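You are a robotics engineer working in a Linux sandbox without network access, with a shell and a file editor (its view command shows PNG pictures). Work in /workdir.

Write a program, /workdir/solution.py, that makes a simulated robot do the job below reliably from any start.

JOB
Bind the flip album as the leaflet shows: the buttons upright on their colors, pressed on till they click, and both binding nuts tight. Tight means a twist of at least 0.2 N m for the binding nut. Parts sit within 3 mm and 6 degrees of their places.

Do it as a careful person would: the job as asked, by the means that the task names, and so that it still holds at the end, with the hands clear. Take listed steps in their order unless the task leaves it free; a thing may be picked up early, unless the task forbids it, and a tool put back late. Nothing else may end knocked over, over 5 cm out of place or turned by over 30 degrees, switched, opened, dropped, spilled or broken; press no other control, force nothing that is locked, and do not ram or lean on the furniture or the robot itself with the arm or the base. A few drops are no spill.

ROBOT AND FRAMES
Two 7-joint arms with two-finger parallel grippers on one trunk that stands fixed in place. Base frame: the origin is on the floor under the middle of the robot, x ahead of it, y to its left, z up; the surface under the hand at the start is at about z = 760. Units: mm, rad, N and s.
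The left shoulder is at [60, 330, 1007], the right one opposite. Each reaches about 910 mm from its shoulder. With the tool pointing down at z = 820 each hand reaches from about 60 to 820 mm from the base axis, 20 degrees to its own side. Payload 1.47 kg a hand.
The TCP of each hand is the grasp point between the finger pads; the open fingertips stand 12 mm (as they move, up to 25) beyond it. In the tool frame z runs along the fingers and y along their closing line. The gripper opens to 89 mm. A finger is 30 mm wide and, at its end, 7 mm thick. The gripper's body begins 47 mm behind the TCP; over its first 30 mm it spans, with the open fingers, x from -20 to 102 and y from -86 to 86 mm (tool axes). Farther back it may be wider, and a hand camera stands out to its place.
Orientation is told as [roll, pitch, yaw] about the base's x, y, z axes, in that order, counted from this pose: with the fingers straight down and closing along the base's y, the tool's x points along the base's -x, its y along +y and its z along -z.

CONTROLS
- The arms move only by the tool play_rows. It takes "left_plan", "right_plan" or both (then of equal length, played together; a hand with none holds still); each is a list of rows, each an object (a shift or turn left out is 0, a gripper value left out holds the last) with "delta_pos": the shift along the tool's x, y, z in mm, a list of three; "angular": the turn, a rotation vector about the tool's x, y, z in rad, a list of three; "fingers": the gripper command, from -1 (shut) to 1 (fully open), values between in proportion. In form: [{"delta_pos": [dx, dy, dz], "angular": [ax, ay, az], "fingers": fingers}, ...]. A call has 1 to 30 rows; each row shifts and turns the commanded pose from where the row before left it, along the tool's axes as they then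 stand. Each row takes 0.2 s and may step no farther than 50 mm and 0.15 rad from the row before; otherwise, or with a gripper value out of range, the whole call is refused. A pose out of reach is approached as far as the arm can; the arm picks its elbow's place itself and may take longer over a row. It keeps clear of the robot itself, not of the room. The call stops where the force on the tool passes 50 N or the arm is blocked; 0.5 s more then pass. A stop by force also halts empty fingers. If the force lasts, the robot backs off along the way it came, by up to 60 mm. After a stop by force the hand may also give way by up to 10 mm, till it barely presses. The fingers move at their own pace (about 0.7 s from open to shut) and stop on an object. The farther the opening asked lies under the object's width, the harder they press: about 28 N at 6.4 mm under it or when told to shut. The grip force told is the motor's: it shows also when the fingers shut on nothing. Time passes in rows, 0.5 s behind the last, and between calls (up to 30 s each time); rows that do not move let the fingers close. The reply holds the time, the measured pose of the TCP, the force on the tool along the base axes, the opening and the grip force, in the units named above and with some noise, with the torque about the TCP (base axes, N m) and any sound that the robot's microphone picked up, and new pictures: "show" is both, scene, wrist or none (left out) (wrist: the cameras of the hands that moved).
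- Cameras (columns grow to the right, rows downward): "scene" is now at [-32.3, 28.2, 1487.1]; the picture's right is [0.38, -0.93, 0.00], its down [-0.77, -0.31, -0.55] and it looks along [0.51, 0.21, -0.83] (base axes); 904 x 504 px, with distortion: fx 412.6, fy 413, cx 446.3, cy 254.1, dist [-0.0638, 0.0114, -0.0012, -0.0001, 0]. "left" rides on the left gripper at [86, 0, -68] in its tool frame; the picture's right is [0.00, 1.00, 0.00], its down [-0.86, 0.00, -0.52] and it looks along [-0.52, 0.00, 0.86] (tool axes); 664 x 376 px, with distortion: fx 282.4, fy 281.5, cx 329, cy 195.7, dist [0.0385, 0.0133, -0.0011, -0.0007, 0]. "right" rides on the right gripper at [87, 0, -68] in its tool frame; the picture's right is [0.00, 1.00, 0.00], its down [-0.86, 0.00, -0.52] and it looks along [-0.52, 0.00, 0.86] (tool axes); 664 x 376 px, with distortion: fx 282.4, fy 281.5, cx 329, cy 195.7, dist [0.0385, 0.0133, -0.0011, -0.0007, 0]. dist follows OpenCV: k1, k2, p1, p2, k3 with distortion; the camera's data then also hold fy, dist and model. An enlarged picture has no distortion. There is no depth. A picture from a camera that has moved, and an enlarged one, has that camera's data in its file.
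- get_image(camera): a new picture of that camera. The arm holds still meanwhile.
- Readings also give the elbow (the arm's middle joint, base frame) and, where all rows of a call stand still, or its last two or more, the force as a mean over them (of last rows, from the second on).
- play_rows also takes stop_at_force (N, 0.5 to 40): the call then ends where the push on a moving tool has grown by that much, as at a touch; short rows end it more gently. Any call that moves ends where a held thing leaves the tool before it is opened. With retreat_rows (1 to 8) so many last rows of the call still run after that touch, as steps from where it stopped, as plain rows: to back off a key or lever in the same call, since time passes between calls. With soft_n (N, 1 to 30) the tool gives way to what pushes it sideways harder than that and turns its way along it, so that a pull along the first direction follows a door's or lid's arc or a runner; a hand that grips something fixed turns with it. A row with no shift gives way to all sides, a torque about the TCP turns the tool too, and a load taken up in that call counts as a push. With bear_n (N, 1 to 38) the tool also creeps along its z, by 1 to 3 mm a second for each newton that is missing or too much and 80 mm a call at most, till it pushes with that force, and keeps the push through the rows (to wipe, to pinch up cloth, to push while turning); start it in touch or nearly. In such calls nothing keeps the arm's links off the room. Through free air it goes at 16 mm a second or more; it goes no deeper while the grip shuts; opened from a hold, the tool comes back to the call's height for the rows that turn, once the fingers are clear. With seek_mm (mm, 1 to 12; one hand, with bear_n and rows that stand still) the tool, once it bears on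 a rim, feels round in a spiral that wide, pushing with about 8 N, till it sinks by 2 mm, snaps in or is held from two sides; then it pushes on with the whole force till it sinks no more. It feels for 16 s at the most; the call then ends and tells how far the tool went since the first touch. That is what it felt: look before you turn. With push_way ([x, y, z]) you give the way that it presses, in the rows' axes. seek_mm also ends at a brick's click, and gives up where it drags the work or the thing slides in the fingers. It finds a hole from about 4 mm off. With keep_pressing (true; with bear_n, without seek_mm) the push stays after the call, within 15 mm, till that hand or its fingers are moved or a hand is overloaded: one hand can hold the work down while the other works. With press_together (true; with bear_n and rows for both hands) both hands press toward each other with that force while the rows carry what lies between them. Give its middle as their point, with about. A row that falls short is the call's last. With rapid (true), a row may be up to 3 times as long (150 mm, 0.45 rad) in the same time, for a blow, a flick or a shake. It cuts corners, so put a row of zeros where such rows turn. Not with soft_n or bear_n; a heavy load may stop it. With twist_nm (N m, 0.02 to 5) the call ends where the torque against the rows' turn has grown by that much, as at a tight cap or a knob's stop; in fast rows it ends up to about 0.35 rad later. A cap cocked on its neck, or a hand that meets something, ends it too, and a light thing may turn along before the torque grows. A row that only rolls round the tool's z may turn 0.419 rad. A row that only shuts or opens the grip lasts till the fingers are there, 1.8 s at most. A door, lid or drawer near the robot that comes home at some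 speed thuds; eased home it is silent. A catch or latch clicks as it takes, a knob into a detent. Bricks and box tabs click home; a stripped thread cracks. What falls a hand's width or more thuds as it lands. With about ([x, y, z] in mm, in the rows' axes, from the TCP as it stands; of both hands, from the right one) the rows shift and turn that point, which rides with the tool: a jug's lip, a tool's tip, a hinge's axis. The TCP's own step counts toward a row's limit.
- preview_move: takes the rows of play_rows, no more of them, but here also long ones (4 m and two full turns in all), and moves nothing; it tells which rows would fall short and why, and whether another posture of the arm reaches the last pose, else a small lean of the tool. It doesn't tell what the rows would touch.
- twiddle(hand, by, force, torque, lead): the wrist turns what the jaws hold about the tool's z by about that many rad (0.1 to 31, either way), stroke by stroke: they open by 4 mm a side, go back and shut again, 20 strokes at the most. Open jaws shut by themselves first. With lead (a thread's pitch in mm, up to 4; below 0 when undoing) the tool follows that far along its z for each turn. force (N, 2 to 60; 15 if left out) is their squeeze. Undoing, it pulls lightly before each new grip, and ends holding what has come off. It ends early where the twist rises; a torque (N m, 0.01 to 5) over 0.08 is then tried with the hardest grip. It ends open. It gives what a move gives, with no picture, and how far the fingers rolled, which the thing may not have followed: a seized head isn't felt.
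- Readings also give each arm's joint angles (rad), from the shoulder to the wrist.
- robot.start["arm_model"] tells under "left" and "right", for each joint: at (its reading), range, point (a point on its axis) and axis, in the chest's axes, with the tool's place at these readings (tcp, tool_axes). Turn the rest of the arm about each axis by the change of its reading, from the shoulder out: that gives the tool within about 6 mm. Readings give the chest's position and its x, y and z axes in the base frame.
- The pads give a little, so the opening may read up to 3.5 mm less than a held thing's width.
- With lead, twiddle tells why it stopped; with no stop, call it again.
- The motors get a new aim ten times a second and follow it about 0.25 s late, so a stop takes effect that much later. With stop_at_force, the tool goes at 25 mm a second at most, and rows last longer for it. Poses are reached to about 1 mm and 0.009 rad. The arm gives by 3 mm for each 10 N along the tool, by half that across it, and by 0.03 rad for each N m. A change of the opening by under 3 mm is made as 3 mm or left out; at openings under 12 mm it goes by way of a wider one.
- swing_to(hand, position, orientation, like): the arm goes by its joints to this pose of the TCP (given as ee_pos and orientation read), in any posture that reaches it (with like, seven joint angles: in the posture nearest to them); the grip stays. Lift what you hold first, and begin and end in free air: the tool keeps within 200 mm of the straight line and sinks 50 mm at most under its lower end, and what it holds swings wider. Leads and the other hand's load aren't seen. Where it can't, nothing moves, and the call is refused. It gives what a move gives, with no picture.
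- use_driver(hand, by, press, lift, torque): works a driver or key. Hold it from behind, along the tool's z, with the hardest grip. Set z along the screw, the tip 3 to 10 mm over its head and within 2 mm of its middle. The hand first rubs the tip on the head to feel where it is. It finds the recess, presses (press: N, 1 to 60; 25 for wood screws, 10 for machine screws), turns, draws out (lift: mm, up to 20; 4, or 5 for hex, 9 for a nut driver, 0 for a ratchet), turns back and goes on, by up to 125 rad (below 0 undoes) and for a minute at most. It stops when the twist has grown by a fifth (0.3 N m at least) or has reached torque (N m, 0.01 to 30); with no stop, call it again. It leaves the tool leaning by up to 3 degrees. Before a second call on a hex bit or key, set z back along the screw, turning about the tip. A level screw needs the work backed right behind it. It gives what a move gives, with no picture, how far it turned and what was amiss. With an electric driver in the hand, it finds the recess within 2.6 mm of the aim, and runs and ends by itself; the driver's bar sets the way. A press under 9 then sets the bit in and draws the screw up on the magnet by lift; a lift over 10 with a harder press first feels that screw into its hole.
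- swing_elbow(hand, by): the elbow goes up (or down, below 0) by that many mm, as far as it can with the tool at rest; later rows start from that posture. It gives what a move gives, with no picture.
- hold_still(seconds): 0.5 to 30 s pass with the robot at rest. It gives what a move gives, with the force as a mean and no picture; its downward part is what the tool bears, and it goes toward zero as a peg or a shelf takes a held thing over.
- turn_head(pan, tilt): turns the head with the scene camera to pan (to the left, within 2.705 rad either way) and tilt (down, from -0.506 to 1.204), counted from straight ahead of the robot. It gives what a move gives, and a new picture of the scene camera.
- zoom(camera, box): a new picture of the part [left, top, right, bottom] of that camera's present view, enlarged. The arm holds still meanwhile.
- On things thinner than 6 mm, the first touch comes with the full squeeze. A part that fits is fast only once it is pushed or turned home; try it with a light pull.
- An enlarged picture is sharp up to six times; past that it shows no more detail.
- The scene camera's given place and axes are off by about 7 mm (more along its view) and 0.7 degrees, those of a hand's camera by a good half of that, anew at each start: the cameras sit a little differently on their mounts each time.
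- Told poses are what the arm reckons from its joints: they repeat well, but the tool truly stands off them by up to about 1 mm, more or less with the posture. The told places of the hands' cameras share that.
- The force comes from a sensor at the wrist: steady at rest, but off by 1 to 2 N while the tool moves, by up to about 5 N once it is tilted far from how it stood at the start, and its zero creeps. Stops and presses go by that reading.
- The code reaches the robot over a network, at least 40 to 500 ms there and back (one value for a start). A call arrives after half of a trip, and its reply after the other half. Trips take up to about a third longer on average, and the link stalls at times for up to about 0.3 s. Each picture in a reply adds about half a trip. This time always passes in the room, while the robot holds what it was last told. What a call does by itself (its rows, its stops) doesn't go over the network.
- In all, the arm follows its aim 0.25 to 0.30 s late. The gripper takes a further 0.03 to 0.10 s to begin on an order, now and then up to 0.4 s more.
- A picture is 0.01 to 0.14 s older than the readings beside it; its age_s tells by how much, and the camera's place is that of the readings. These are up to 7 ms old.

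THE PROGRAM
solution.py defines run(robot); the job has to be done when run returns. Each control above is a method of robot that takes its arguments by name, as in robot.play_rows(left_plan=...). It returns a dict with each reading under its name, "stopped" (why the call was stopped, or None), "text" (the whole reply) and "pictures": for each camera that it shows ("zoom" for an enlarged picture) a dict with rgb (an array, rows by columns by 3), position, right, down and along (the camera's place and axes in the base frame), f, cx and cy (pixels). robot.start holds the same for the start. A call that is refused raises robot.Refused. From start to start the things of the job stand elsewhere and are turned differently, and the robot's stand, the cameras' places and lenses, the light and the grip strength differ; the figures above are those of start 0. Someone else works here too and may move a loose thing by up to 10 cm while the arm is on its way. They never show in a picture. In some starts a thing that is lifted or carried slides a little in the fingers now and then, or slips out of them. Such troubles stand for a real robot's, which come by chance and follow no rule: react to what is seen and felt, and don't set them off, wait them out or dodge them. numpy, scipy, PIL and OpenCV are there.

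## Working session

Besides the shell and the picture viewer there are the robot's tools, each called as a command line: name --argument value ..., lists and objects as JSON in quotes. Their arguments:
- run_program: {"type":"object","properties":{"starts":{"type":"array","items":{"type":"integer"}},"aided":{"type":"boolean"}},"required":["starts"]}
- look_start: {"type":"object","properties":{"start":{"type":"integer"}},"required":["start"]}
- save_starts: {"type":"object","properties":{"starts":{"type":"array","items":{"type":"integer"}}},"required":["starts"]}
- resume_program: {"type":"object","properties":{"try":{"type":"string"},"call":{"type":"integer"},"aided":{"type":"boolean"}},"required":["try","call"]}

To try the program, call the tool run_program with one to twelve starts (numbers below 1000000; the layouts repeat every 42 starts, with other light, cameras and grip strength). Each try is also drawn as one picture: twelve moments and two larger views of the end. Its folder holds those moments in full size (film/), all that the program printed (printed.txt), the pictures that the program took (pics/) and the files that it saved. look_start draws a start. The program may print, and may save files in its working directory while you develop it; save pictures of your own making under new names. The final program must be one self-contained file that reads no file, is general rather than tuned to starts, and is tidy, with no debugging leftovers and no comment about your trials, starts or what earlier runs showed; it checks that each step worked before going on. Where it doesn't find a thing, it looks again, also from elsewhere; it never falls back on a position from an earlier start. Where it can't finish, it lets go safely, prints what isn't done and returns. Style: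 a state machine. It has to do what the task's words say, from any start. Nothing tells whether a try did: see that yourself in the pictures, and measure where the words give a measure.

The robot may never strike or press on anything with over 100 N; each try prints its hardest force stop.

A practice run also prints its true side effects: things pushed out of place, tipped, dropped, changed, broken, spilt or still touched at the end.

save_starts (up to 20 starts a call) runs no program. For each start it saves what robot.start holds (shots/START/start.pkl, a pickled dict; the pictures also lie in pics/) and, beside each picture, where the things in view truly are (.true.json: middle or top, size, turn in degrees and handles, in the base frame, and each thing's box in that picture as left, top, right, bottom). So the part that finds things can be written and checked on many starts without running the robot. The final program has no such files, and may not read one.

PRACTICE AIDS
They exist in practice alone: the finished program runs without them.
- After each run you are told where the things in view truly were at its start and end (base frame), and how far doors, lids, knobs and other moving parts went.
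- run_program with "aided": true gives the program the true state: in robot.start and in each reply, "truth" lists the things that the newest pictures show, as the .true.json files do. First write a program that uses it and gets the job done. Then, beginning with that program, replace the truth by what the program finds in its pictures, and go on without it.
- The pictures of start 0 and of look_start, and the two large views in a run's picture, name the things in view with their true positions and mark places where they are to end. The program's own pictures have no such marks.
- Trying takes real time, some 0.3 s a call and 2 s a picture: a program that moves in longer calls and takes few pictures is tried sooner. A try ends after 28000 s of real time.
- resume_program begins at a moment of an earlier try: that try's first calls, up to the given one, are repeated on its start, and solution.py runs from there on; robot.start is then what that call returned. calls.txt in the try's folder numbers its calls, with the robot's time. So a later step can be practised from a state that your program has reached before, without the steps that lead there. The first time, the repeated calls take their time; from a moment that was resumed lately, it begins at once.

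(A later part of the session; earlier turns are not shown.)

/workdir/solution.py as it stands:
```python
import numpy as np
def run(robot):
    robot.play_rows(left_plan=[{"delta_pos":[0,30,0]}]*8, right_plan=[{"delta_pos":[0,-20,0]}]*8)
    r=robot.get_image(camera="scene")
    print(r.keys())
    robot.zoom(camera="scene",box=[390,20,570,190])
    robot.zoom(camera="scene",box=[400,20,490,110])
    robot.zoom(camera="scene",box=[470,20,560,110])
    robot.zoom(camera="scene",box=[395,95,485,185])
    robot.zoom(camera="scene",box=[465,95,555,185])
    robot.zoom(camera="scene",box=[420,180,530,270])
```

View /workdir/runs/003_start0/film.png

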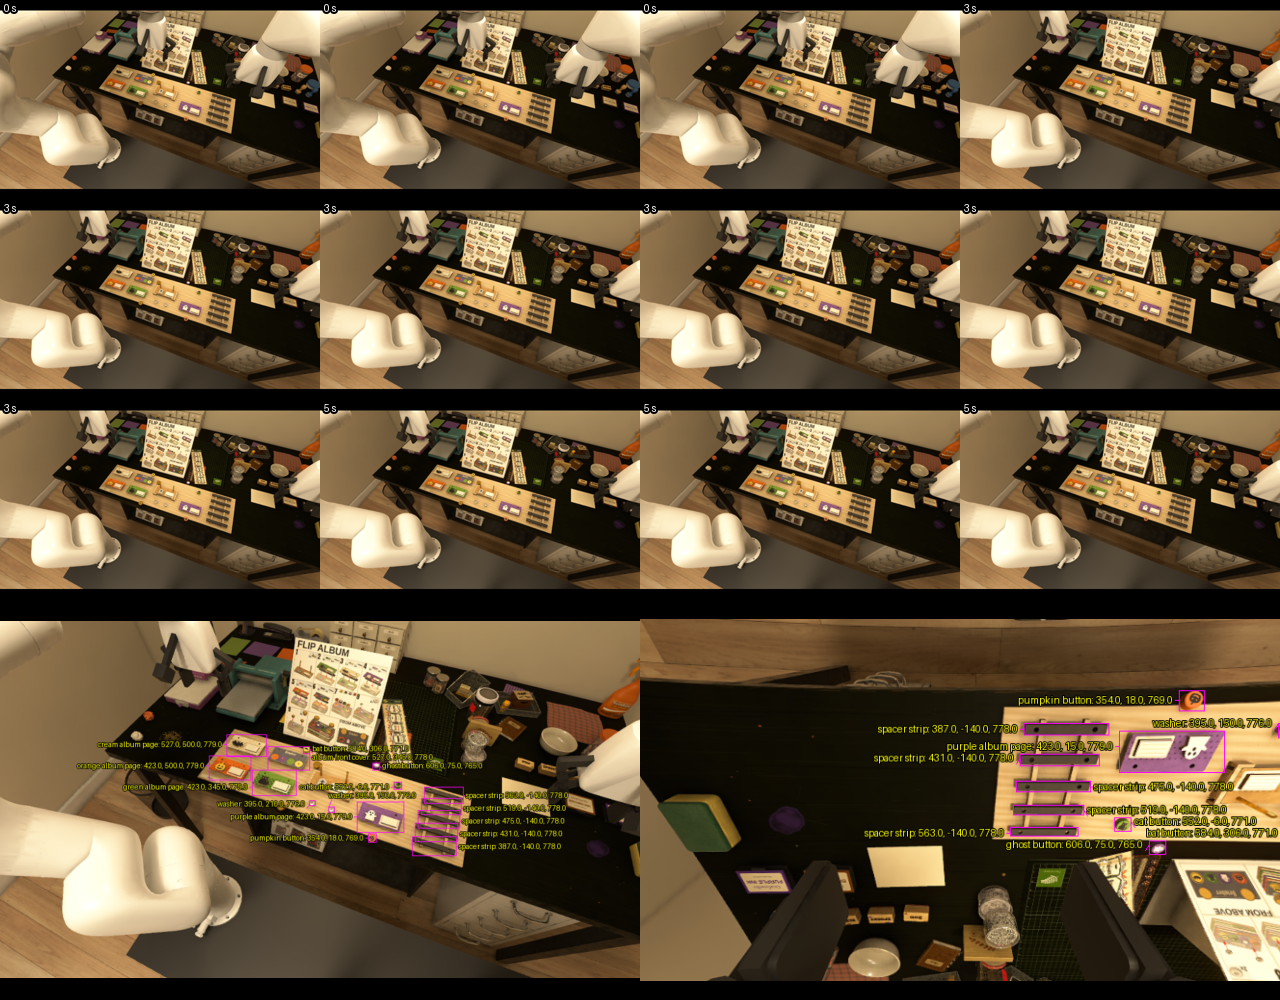

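View /workdir/runs/003_start0/pics/003_zoom.png

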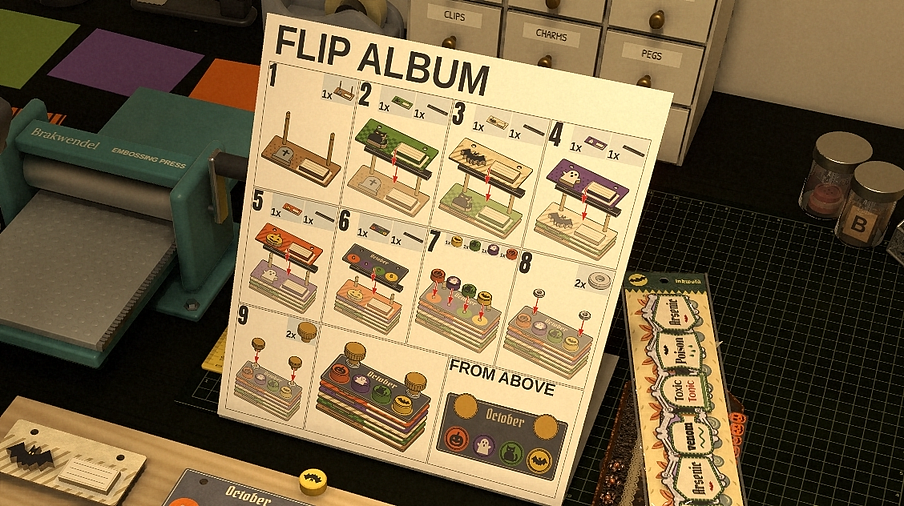

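View /workdir/runs/003_start0/pics/008_zoom.png

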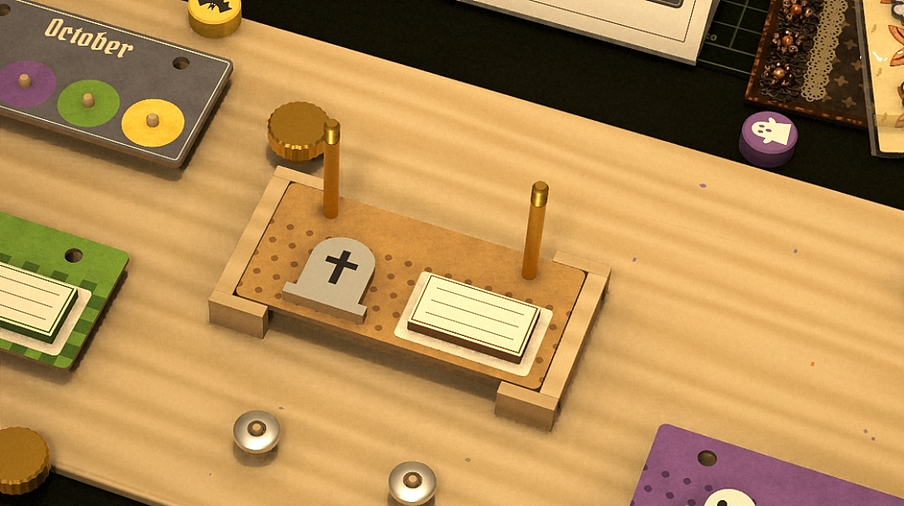

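```bash
cd /workdir; cat runs/003_start0/pics/003_zoom.json; python3 -c "
from PIL import Image
import glob
for f in sorted(glob.glob('runs/003_start0/pics/*.png')): print(f,Image.open(f).size)"
```

```text
{"position": [-32.3, 28.2, 1487.1], "right": [0.3756, -0.9268, 0.0], "down": [-0.7721, -0.3129, -0.5532], "along": [0.5127, 0.2078, -0.8331], "f": 1191.6, "cx": 351.8, "cy": 691.5, "age_s": 0.095}runs/003_start0/pics/000_left.png (664, 376)
runs/003_start0/pics/000_right.png (664, 376)
runs/003_start0/pics/000_scene.png (904, 504)
runs/003_start0/pics/002_scene.png (904, 504)
runs/003_start0/pics/003_zoom.png (904, 506)
runs/003_start0/pics/004_zoom.png (904, 506)
runs/003_start0/pics/005_zoom.png (904, 506)
runs/003_start0/pics/006_zoom.png (904, 506)
runs/003_start0/pics/007_zoom.png (904, 506)
runs/003_start0/pics/008_zoom.png (904, 506)
```

View /workdir/runs/003_start0/pics/004_zoom.png

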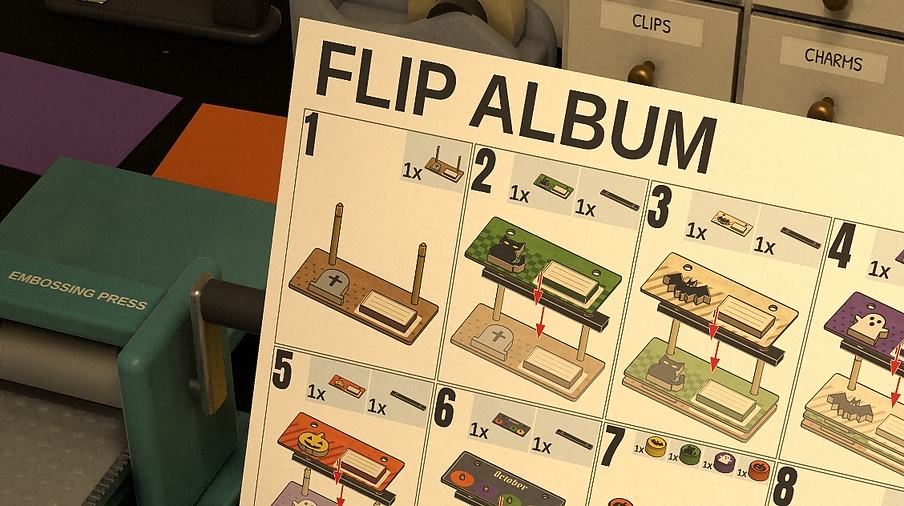

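View /workdir/runs/003_start0/pics/005_zoom.png

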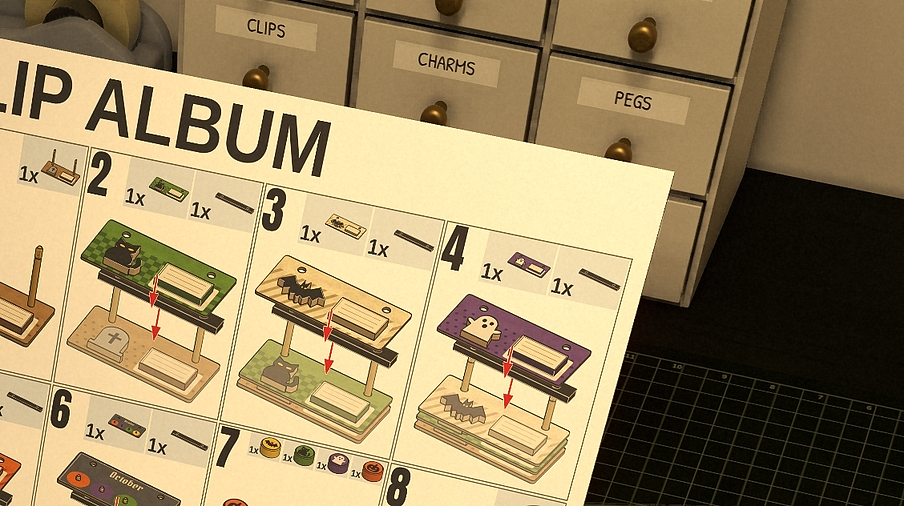

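View /workdir/runs/003_start0/pics/006_zoom.png

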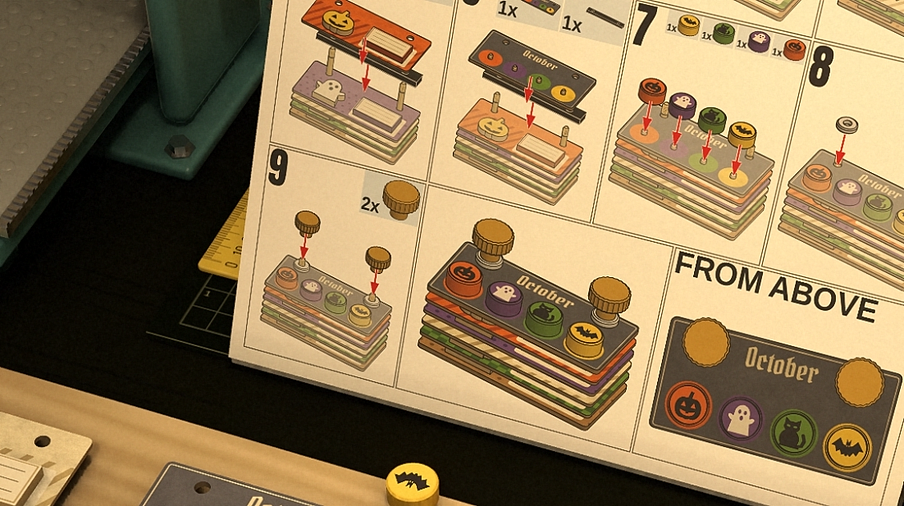

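View /workdir/runs/003_start0/pics/007_zoom.png

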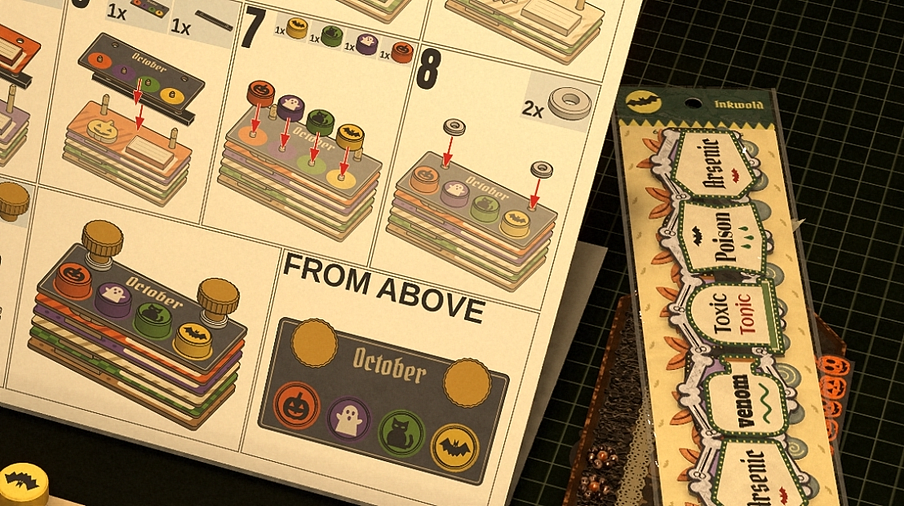

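```bash
cd /workdir; python3 -c "
import pickle,numpy as np
from PIL import Image
ims=[pickle.load(open(f'shots/{s}/start.pkl','rb'))['pictures']['scene']['rgb'] for s in range(20)]
for k in range(0,20,6):
    g=ims[k:k+6]
    while len(g)<6:g.append(g[0]*0)
    Image.fromarray(np.vstack([np.hstack(g[i:i+2]) for i in (0,2,4)])).save(f'pics/m{k}.png')
"
```

```text
(no output)
```

View /workdir/pics/m0.png

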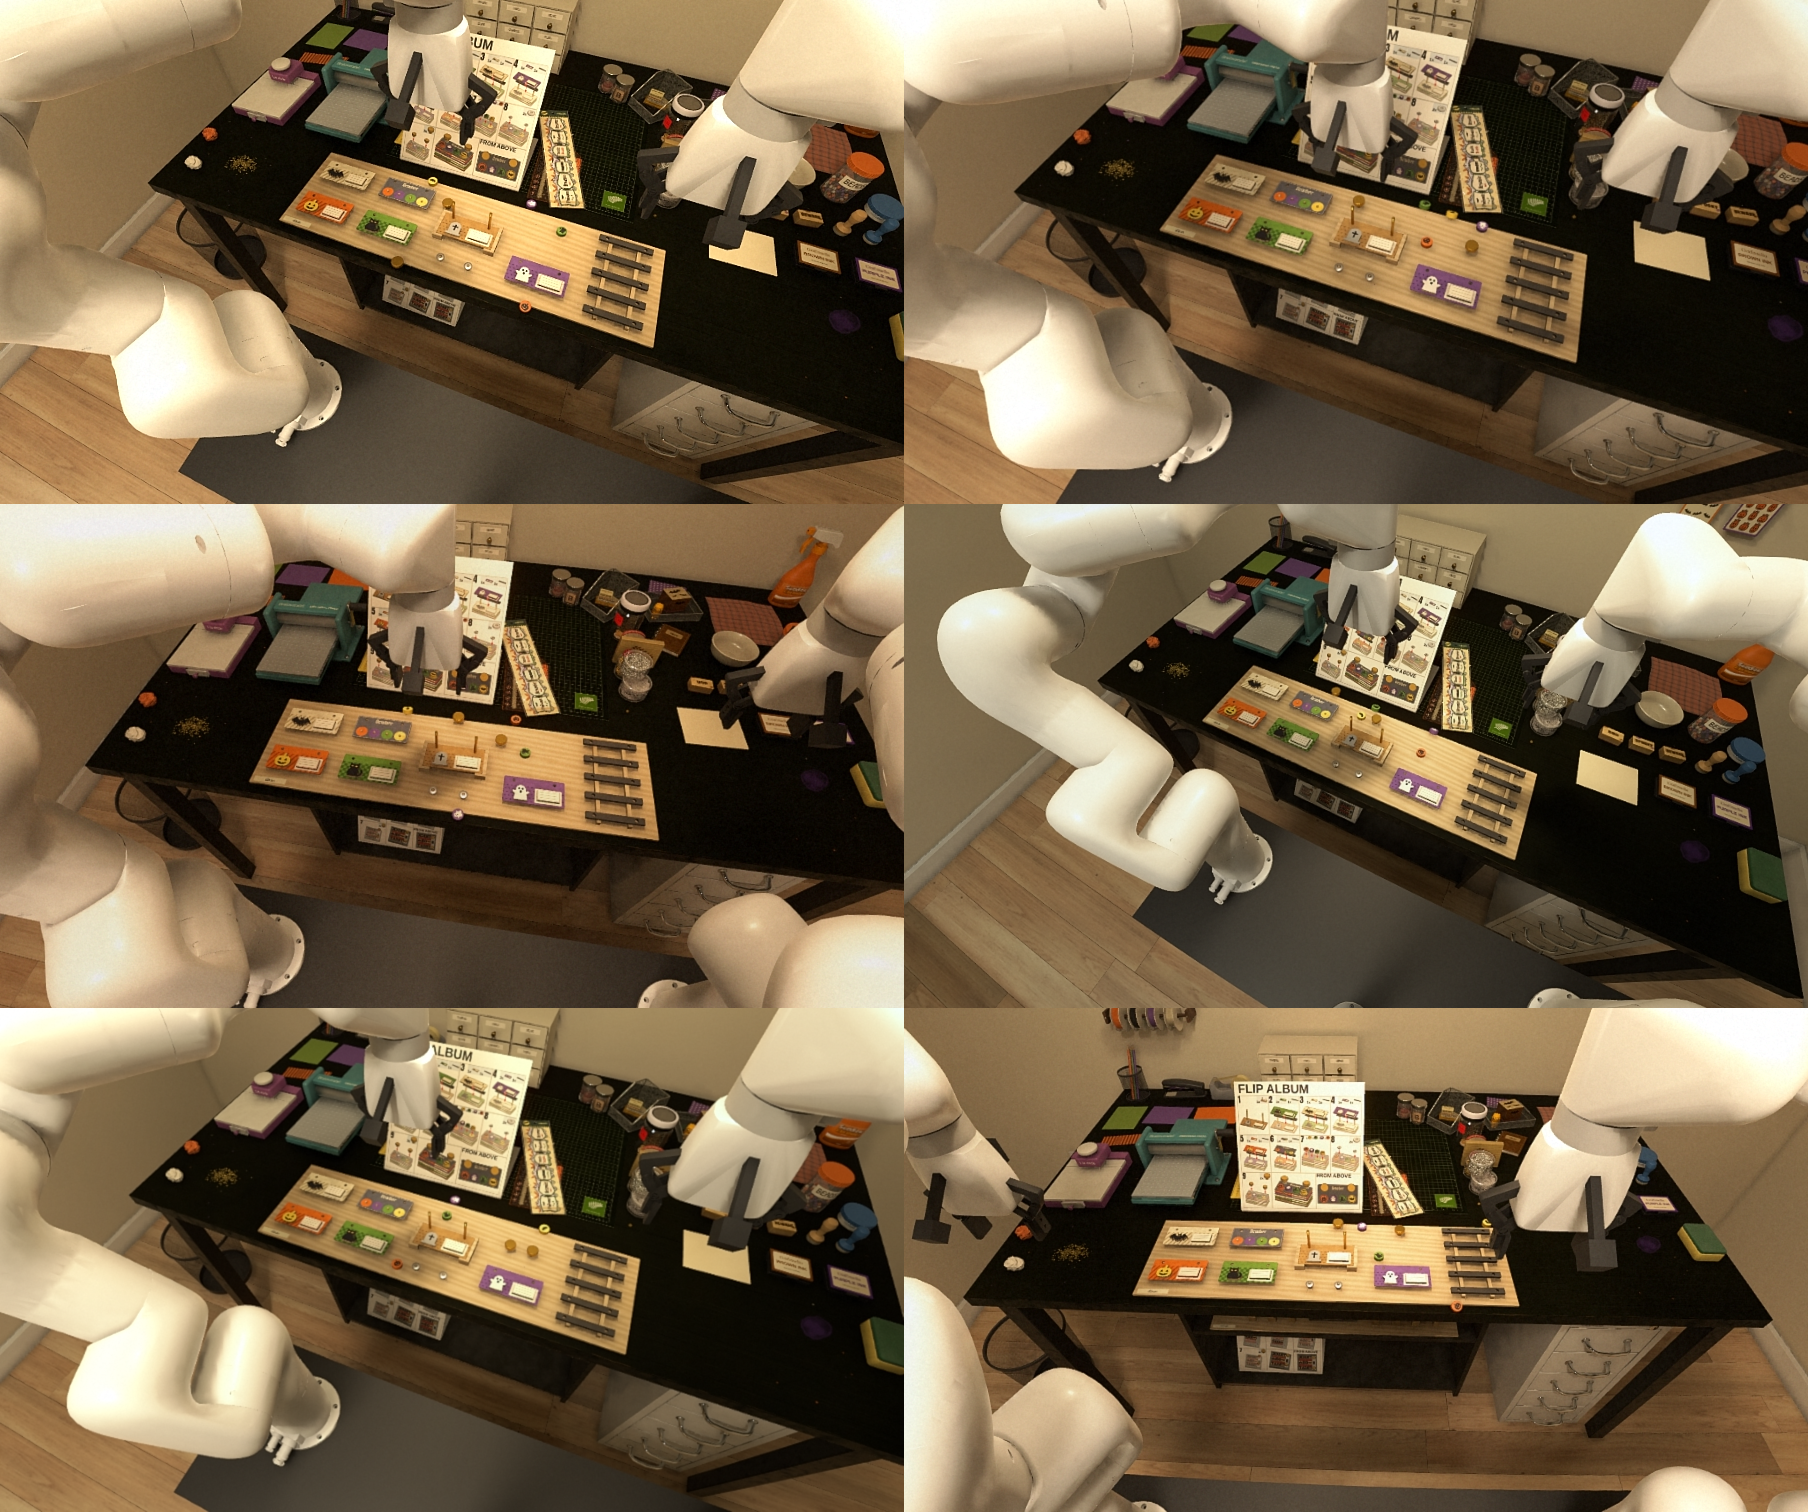

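View /workdir/pics/m12.png

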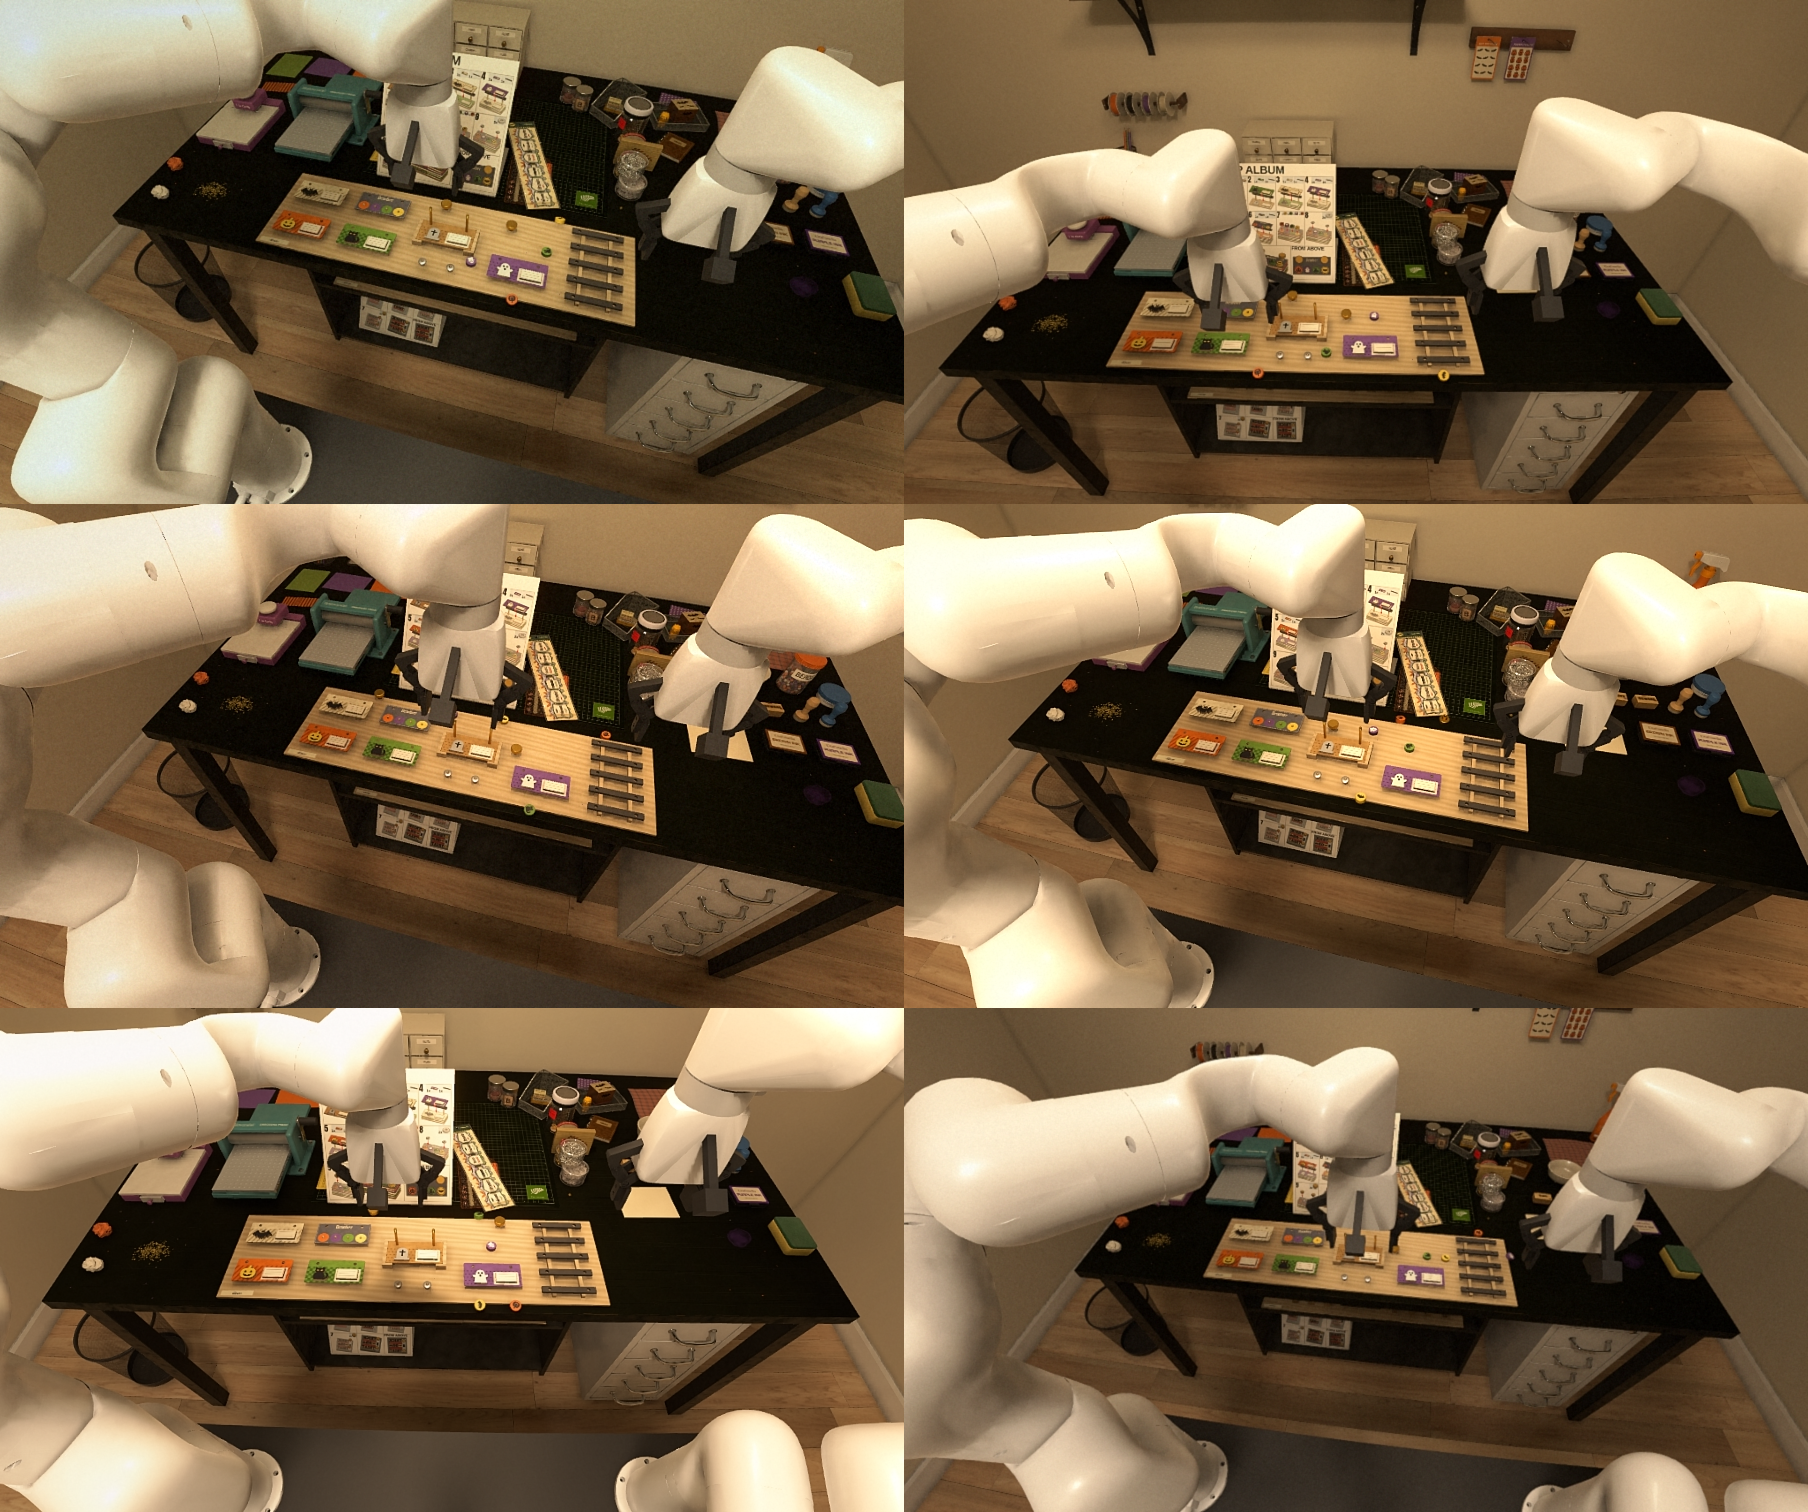

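```bash
mkdir -p /workdir/dev; cd /workdir; cat > dev/base.py <<'E'
import numpy as np, cv2, pickle, time
from scipy.spatial.transform import Rotation as Rot
DOWN=np.diag([-1.,1.,-1.])
def ori(yaw=0.,pitch=0.,roll=0.):
    return Rot.from_euler('xyz',[roll,pitch,yaw]).as_matrix()@DOWN
class B:
    def __init__(s,robot):
        s.r=robot; s.last=robot.start; s.shots=[]
    def pose(s,h):
        return np.array(s.last[h+'_ee_pos']), Rot.from_euler('xyz',s.last[h+'_orientation']).as_matrix()@DOWN
    def rows(s,h,p,R,step=40,turn=0.14,fingers=None):
        p0,R0=s.pose(h); p=np.array(p,float)
        R=R0 if R is None else R
        rv=Rot.from_matrix(R0.T@R).as_rotvec()
        n=max(1,int(np.ceil(max(np.linalg.norm(p-p0)/step,np.linalg.norm(rv)/turn))))
        out=[]
        for i in range(n):
            Ri=R0@Rot.from_rotvec(rv*i/n).as_matrix()
            row={'delta_pos':(Ri.T@(p-p0)/n).tolist(),'angular':(rv/n).tolist()}
            if fingers is not None: row['fingers']=fingers
            out.append(row)
        return out
    def play(s,h,rows,**k):
        s.last=s.r.play_rows(**{h+'_plan':rows},**k); return s.last
    def move(s,h,p,R=None,step=40,fingers=None,**k):
        rows=s.rows(h,p,R,step,fingers=fingers)
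        while rows:
            s.play(h,rows[:30],**k); rows=rows[30:]
        s.say(h,'move',np.round(p,1))
    def say(s,h,*a):
        l=s.last
        print(l['t'],h,*a,'->',l[h+'_ee_pos'],l[h+'_orientation'],'F',l[h+'_ft_force'],'T',l[h+'_torque'],'w',l[h+'_gripper_width'],l[h+'_grasp_force'],l['stopped'])
    def grip(s,h,mm):
        s.play(h,[{'fingers':float(np.clip(mm/89*2-1,-1,1))}]); s.say(h,'grip',mm)
    def img(s,cam):
        r=s.r.get_image(camera=cam); p=r['pictures'][cam]; s.shots.append((cam,p,dict((k,v) for k,v in s.last.items() if k not in('pictures',)))); return p
    def zoom(s,cam,box):
        r=s.r.zoom(camera=cam,box=[int(b) for b in box]); p=r['pictures']['zoom']; s.shots.append((cam,p,dict((k,v) for k,v in s.last.items() if k not in('pictures',)))); return p
    def save(s):
        pickle.dump(s.shots,open('shots.pkl','wb'))
def proj(pic,P):
    d=np.asarray(P,float)-pic['position']
    z=d@pic['along']; x=d@pic['right']/z; y=d@pic['down']/z
    if 'dist' in pic:
        k1,k2,p1,p2,k3=pic['dist']; r2=x*x+y*y; g=1+k1*r2+k2*r2*r2+k3*r2**3
        x,y=x*g+2*p1*x*y+p2*(r2+2*x*x), y*g+p1*(r2+2*y*y)+2*p2*x*y
    return np.stack([pic['f']*x+pic['cx'],pic.get('fy',pic['f'])*y+pic['cy']],-1)
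def zoom_at(b,cam,pic,P,mm):
    u,v=proj(pic,P); z=(np.array(P)-pic['position'])@pic['along']; w=pic['f']*mm/z/2; H,W=pic['rgb'].shape[:2]; h=w*H/W
    return b.zoom(cam,[max(0,u-w),max(0,v-h),min(W,u+w),min(H,v+h)])
E
cat dev/base.py > solution.py; cat >> solution.py <<'E'
def run(robot):
    b=B(robot)
    b.move('right',[400,-300,1050])
    b.move('left',[480,180,900],ori())
    p=b.img('left')
    print(robot.hold_still(seconds=0.5))
    zoom_at(b,'left',p,[500,180,790],200)
    zoom_at(b,'left',p,[395,180,776],100)
    b.move('left',[480,180,900],ori(np.pi/2))
    p=b.img('left')
    zoom_at(b,'left',p,[500,180,790],200)
    b.move('left',[480,180,900],ori(0))
    b.move('left',[480,180,900],ori(-np.pi/2))
    p=b.img('left')
    zoom_at(b,'left',p,[500,180,790],200)
    b.move('left',[520,345,850],ori(0))
    p=b.img('left')
    zoom_at(b,'left',p,[527,345,778],150)
    b.move('left',[380,180,880],ori(0,-0.6))
    p=b.img('left')
    zoom_at(b,'left',p,[520,180,800],200)
    zoom_at(b,'left',p,[555,240,775],70)
    zoom_at(b,'left',p,[515,215,825],70)
    b.move('left',[400,300,1000],ori(0))
    b.move('right',[460,-140,850],ori(0))
    p=b.img('right')
    zoom_at(b,'right',p,[475,-140,778],150)
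    b.save()
E
```

```text
(no output)
```

run_program --starts '[0]' --aided true

```text
start 0: the program ran to its end; ended at 29 s after 25 calls; force stops 0; side effects: none; picture: runs/004_start0/film.png
truly, at the start (base frame, mm): spacer strip middle [387.0, -140.0, 778.0], turned -90.0 degrees; green album page middle [423.0, 345.0, 779.0], turned -90.0 degrees; spacer strip middle [431.0, -140.0, 778.0], turned -90.0 degrees; cream album page middle [527.0, 500.0, 779.0], turned -90.0 degrees; spacer strip middle [475.0, -140.0, 778.0], turned -90.0 degrees; purple album page middle [423.0, 15.0, 779.0], turned -90.0 degrees; spacer strip middle [519.0, -140.0, 778.0], turned -90.0 degrees; orange album page middle [423.0, 500.0, 779.0], turned -90.0 degrees; spacer strip middle [563.0, -140.0, 778.0], turned -90.0 degrees; album front cover middle [527.0, 345.0, 778.0], turned -90.0 degrees; washer middle [395.0, 210.0, 776.0], turned -90.0 degrees; washer middle [395.0, 150.0, 776.0], turned -90.0 degrees; pumpkin button middle [354.0, 18.0, 769.0], turned -111.0 degrees; ghost button middle [606.0, 75.0, 765.0], turned 5.0 degrees; cat button middle [552.0, -6.0, 771.0], turned 70.0 degrees; bat button middle [584.0, 306.0, 771.0], turned 86.0 degrees
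truly, at the end (base frame, mm): spacer strip middle [387.0, -140.0, 778.0], turned -90.0 degrees; green album page middle [423.0, 345.0, 779.0], turned -90.0 degrees; spacer strip middle [431.0, -140.0, 778.0], turned -90.0 degrees; cream album page middle [527.0, 500.0, 779.0], turned -90.0 degrees; spacer strip middle [475.0, -140.0, 778.0], turned -90.0 degrees; purple album page middle [423.0, 15.0, 779.0], turned -90.0 degrees; spacer strip middle [519.0, -140.0, 778.0], turned -90.0 degrees; orange album page middle [423.0, 500.0, 779.0], turned -90.0 degrees; spacer strip middle [563.0, -140.0, 778.0], turned -90.0 degrees; album front cover middle [527.0, 345.0, 778.0], turned -90.0 degrees; washer middle [395.0, 210.0, 776.0], turned -90.0 degrees; washer middle [395.0, 150.0, 776.0], turned -90.0 degrees; pumpkin button middle [354.0, 18.0, 769.0], turned -111.0 degrees; ghost button middle [606.0, 75.0, 765.0], turned 5.0 degrees; cat button middle [552.0, -6.0, 771.0], turned 70.0 degrees; bat button middle [584.0, 306.0, 771.0], turned 86.0 degrees
album page', 'centre': [423.0, 15.0, 779.0], 'size': [120.0, 58.0, 8.0], 'yaw': -90.0, 'tilt': 0, 'foot_top_z': [775.0, 783.0]}, {'name': 'spacer strip', 'centre': [519.0, -140.0, 778.0], 'size': [112.0, 14.0, 6.0], 'yaw': -90.0, 'tilt': 0, 'foot_top_z': [775.0, 781.0]}, {'name': 'orange album page', 'centre': [423.0, 500.0, 779.0], 'size': [120.0, 58.0, 8.0], 'yaw': -90.0, 'tilt': 0, 'foot_top_z': [775.0, 783.0]}, {'name': 'spacer strip', 'centre': [563.0, -140.0, 778.0], 'size': [112.0, 14.0, 6.0], 'yaw': -90.0, 'tilt': 0, 'foot_top_z': [775.0, 781.0]}, {'name': 'album front cover', 'centre': [527.0, 345.0, 778.0], 'size': [120.0, 58.0, 7.0], 'yaw': -90.0, 'tilt': 0, 'foot_top_z': [775.0, 782.0]}, {'name': 'washer',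 'centre': [395.0, 210.0, 776.0], 'size': [17.0, 17.0, 4.0], 'yaw': -90.0, 'tilt': 0, 'foot_top_z': [774.0, 778.0]}, {'name': 'washer', 'centre': [395.0, 150.0, 776.0], 'size': [17.0, 17.0, 4.0], 'yaw': -90.0, 'tilt': 0, 'foot_top_z': [774.0, 778.0]}, {'name': 'pumpkin button', 'centre': [354.0, 18.0, 769.0], 'size': [22.0, 22.0, 10.0], 'yaw': -111.0, 'tilt': 26, 'foot_top_z': [758.0, 780.0]}, {'name': 'ghost button', 'centre': [606.0, 75.0, 765.0], 'size': [22.0, 22.0, 10.0], 'yaw': 5.0, 'tilt': 0, 'foot_top_z': [760.0, 770.0]}, {'name': 'cat button', 'centre': [552.0, -6.0, 771.0], 'size': [22.0, 22.0, 10.0], 'yaw': 70.0, 'tilt': 0, 'foot_top_z': [766.0, 776.0]}, {'name': 'bat button', 'centre': [584.0, 306.0, 771.0], 'size': [22.0, 22.0, 10.0], 'yaw': 86.0, 'tilt': 0, 'foot_top_z': [766.0, 776.0]}], 'pictures': {}}
9.0 left move [480 180 900] -> [479.8, 179.5, 900.4] [-0.003, 0.004, 1.573] F [0.5, 0.2, -0.3] T [-0.03, 0.07, 0.0] w 88.8 0.1 None
12.9 left move [480 180 900] -> [479.4, 180.0, 900.4] [0.001, 0.002, 0.0] F [0.1, 0.2, 0.4] T [-0.04, 0.02, 0.0] w 88.8 0.1 None
17.5 left move [480 180 900] -> [480.1, 180.1, 899.9] [0.0, -0.004, -1.183] F [-0.3, 0.0, 0.1] T [0.02, -0.04, 0.0] w 88.8 0.1 None
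20.7 left move [520 345 850] -> [520.2, 344.7, 850.5] [0.002, 0.005, -0.005] F [-0.2, -0.1, -0.2] T [0.02, -0.04, 0.0] w 88.8 0.0 None
23.3 left move [380 180 880] -> [379.1, 179.2, 880.0] [0.005, -0.609, -0.002] F [0.0, -0.2, -0.3] T [0.02, -0.03, 0.01] w 88.8 0.0 None
26.5 left move [ 400  300 1000] -> [401.2, 300.5, 999.9] [-0.007, 0.003, -0.002] F [-0.4, 0.1, -0.3] T [-0.02, -0.05, 0.0] w 88.8 0.1 None
28.7 right move [ 460 -140  850] -> [460.7, -140.2, 849.9] [-0.004, 0.004, -0.003] F [-0.1, 0.0, 0.2] T [0.0, -0.02, -0.01] w 88.8 0.2 None
```

```bash
cd /workdir; ls runs/004*/ runs/004*/pics
```

```text
runs/004_start0/:
calls.txt
film
film.png
pics
printed.txt
shots.pkl
solution.py

runs/004_start0/pics:
000_left.json
000_left.png
000_right.json
000_right.png
000_scene.json
000_scene.png
003_left.json
003_left.png
006_zoom.json
006_zoom.png
007_zoom.json
007_zoom.png
009_left.json
009_left.png
010_zoom.json
010_zoom.png
014_left.json
014_left.png
015_zoom.json
015_zoom.png
018_left.json
018_left.png
019_zoom.json
019_zoom.png
022_left.json
022_left.png
023_zoom.json
023_zoom.png
024_zoom.json
024_zoom.png
025_zoom.json
025_zoom.png
029_right.json
029_right.png
030_zoom.json
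030_zoom.png
```

```bash
cd /workdir; cat > dev/mont.py <<'E'
import sys,numpy as np
from PIL import Image,ImageDraw
def mont(files,out,cols=2,w=None):
    ims=[Image.open(f).convert('RGB') for f in files]
    W=w or max(i.width for i in ims)
    ims=[i.resize((W,int(i.height*W/i.width))) for i in ims]
    H=max(i.height for i in ims)
    M=Image.new('RGB',(W*cols,H*((len(ims)+cols-1)//cols)))
    for k,(i,f) in enumerate(zip(ims,files)):
        ImageDraw.Draw(i).text((3,3),f.split('/')[-1],fill=(0,255,255))
        M.paste(i,((k%cols)*W,(k//cols)*H))
    M.save(out)
if __name__=='__main__':
    a=sys.argv[1:]; cols=2; w=None
    while a[0].startswith('-'):
        if a[0]=='-c': cols=int(a[1])
        if a[0]=='-w': w=int(a[1])
        a=a[2:]
    mont(a,'/workdir/pics/m.png',cols,w)
E
cd runs/004_start0/pics; python3 /workdir/dev/mont.py 003_left.png 006_zoom.png 007_zoom.png 009_left.png 010_zoom.png 018_left.png; cp /workdir/pics/m.png /workdir/pics/m1.png;  python3 /workdir/dev/mont.py 019_zoom.png 023_zoom.png 024_zoom.png 025_zoom.png 029_right.png 030_zoom.png
```

```text
(no output)
```

View /workdir/pics/m1.png

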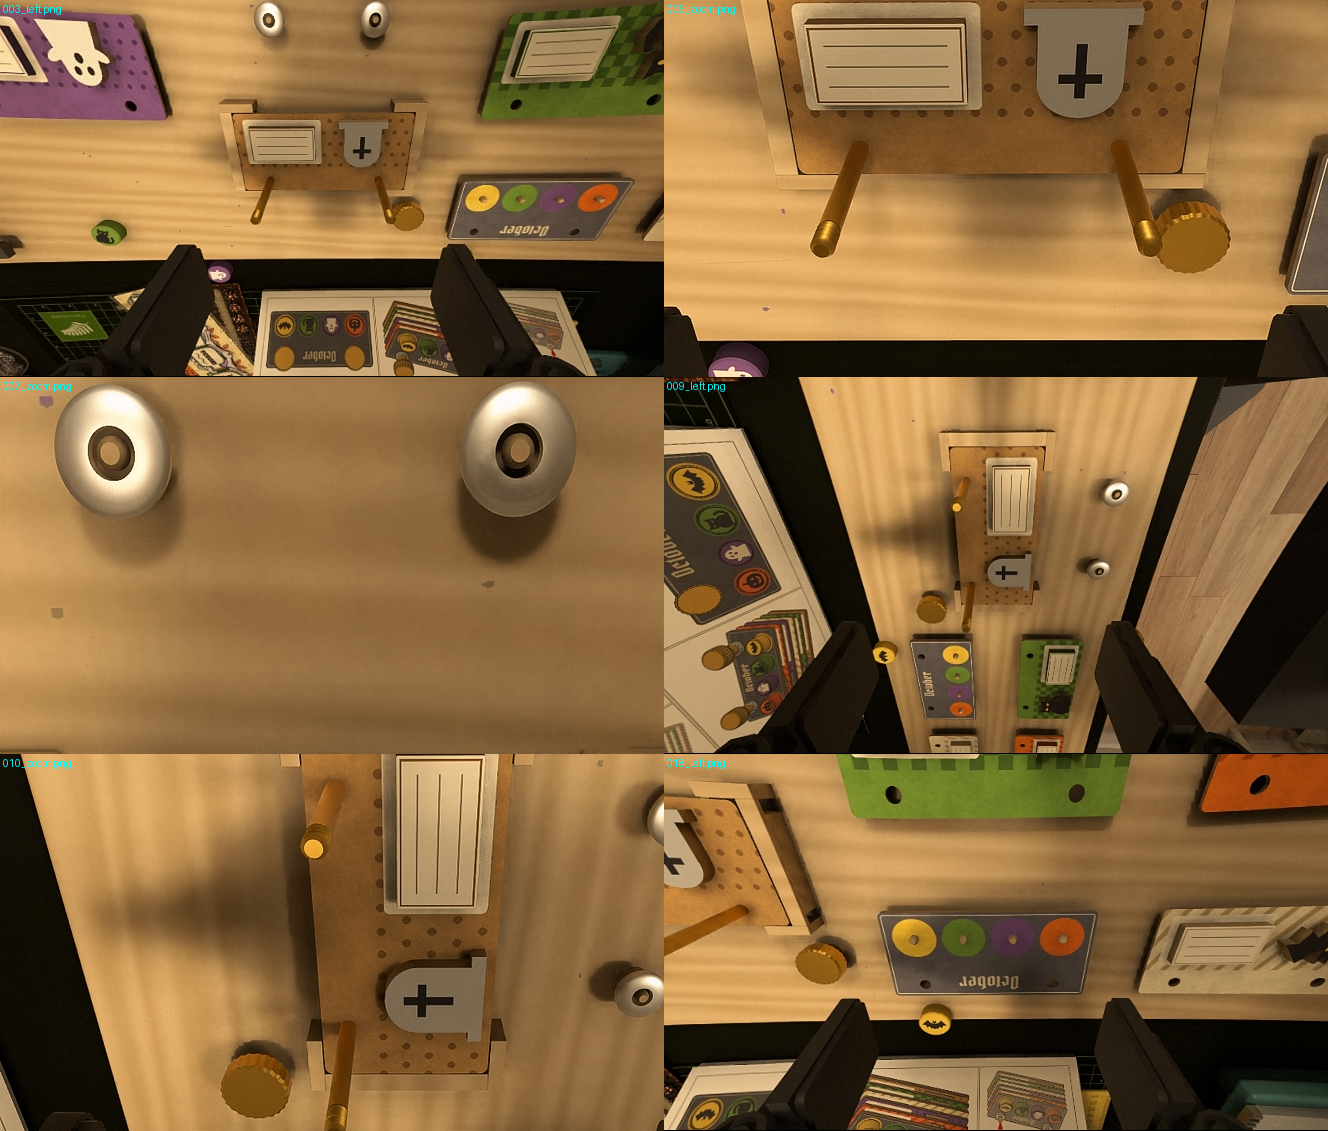

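View /workdir/pics/m.png

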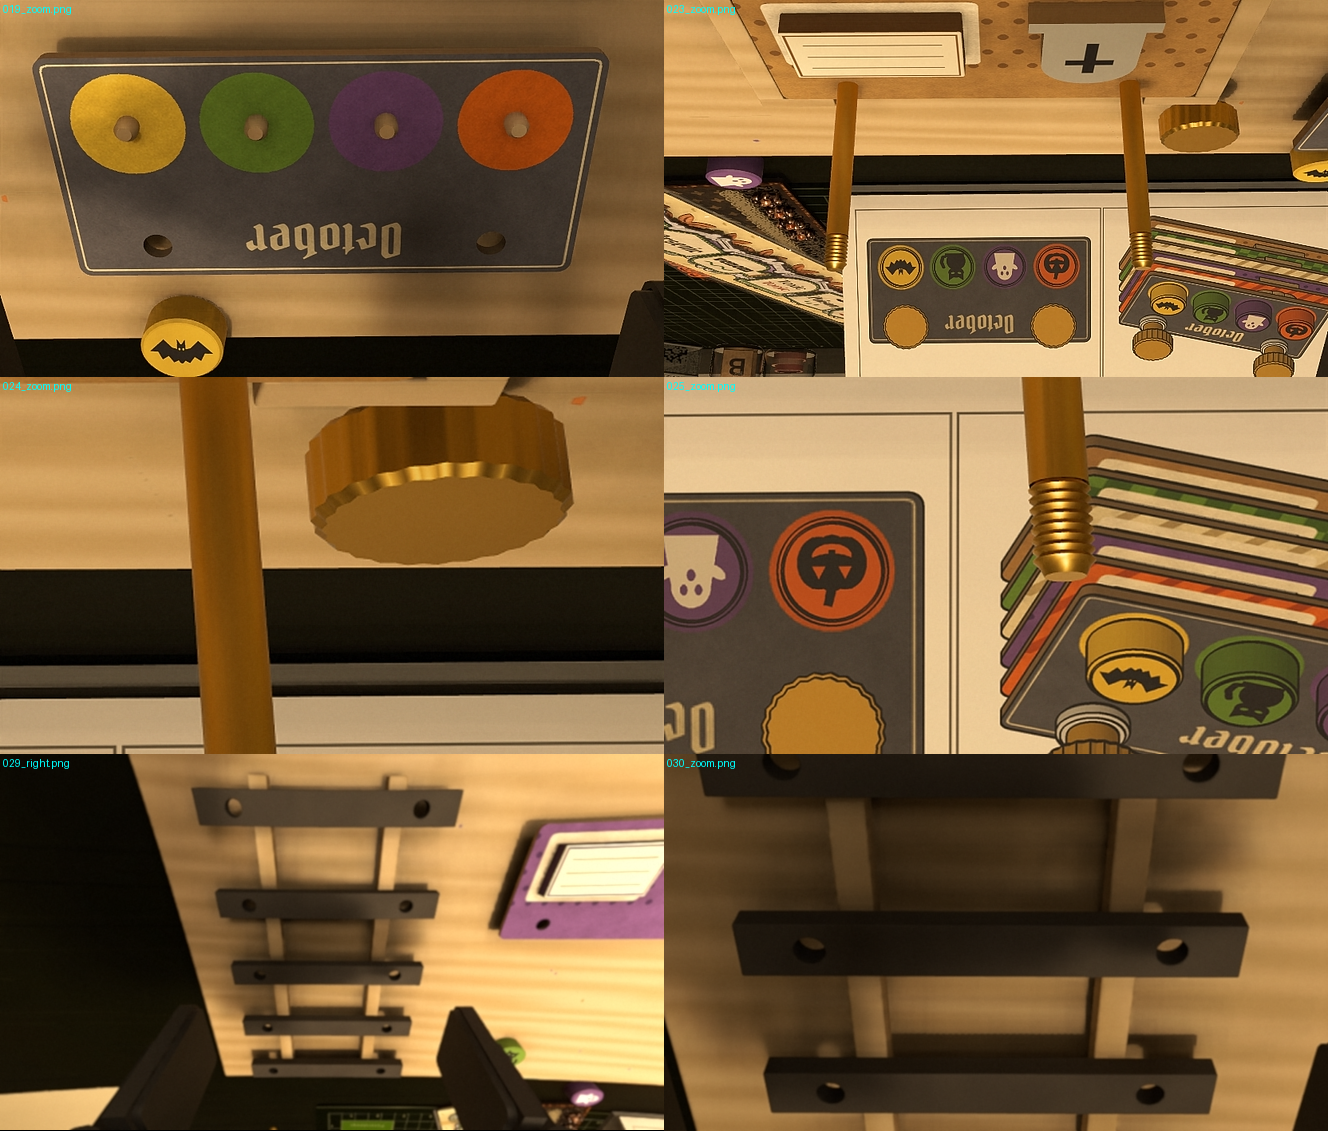

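```bash
cd /workdir; cat dev/base.py > solution.py; cat >> solution.py <<'E'
def run(robot):
    b=B(robot)
    tr=robot.start['truth']
    pickle.dump(tr,open('truth.pkl','wb'))
    c=[t for t in tr if t['name']=='purple album page'][0]['centre']
    off=np.array([c[0]-423,c[1]-15,0])
    b.move('left',[330,540,1060]); b.move('right',[330,-540,1060])
    mid=np.array([475,180,770])+off
    pan=np.arctan2(mid[1],mid[0]); tilt=np.arctan2(1490-770,np.hypot(mid[0]+25,mid[1]))
    r=robot.turn_head(pan=float(pan),tilt=float(tilt)); p=r['pictures']['scene']; b.shots.append(('scene',p,{}))
    for y in (-80,180,440):
        zoom_at(b,'scene',p,np.array([475,y,770])+off,520)
    b.save()
E
```

```text
(no output)
```

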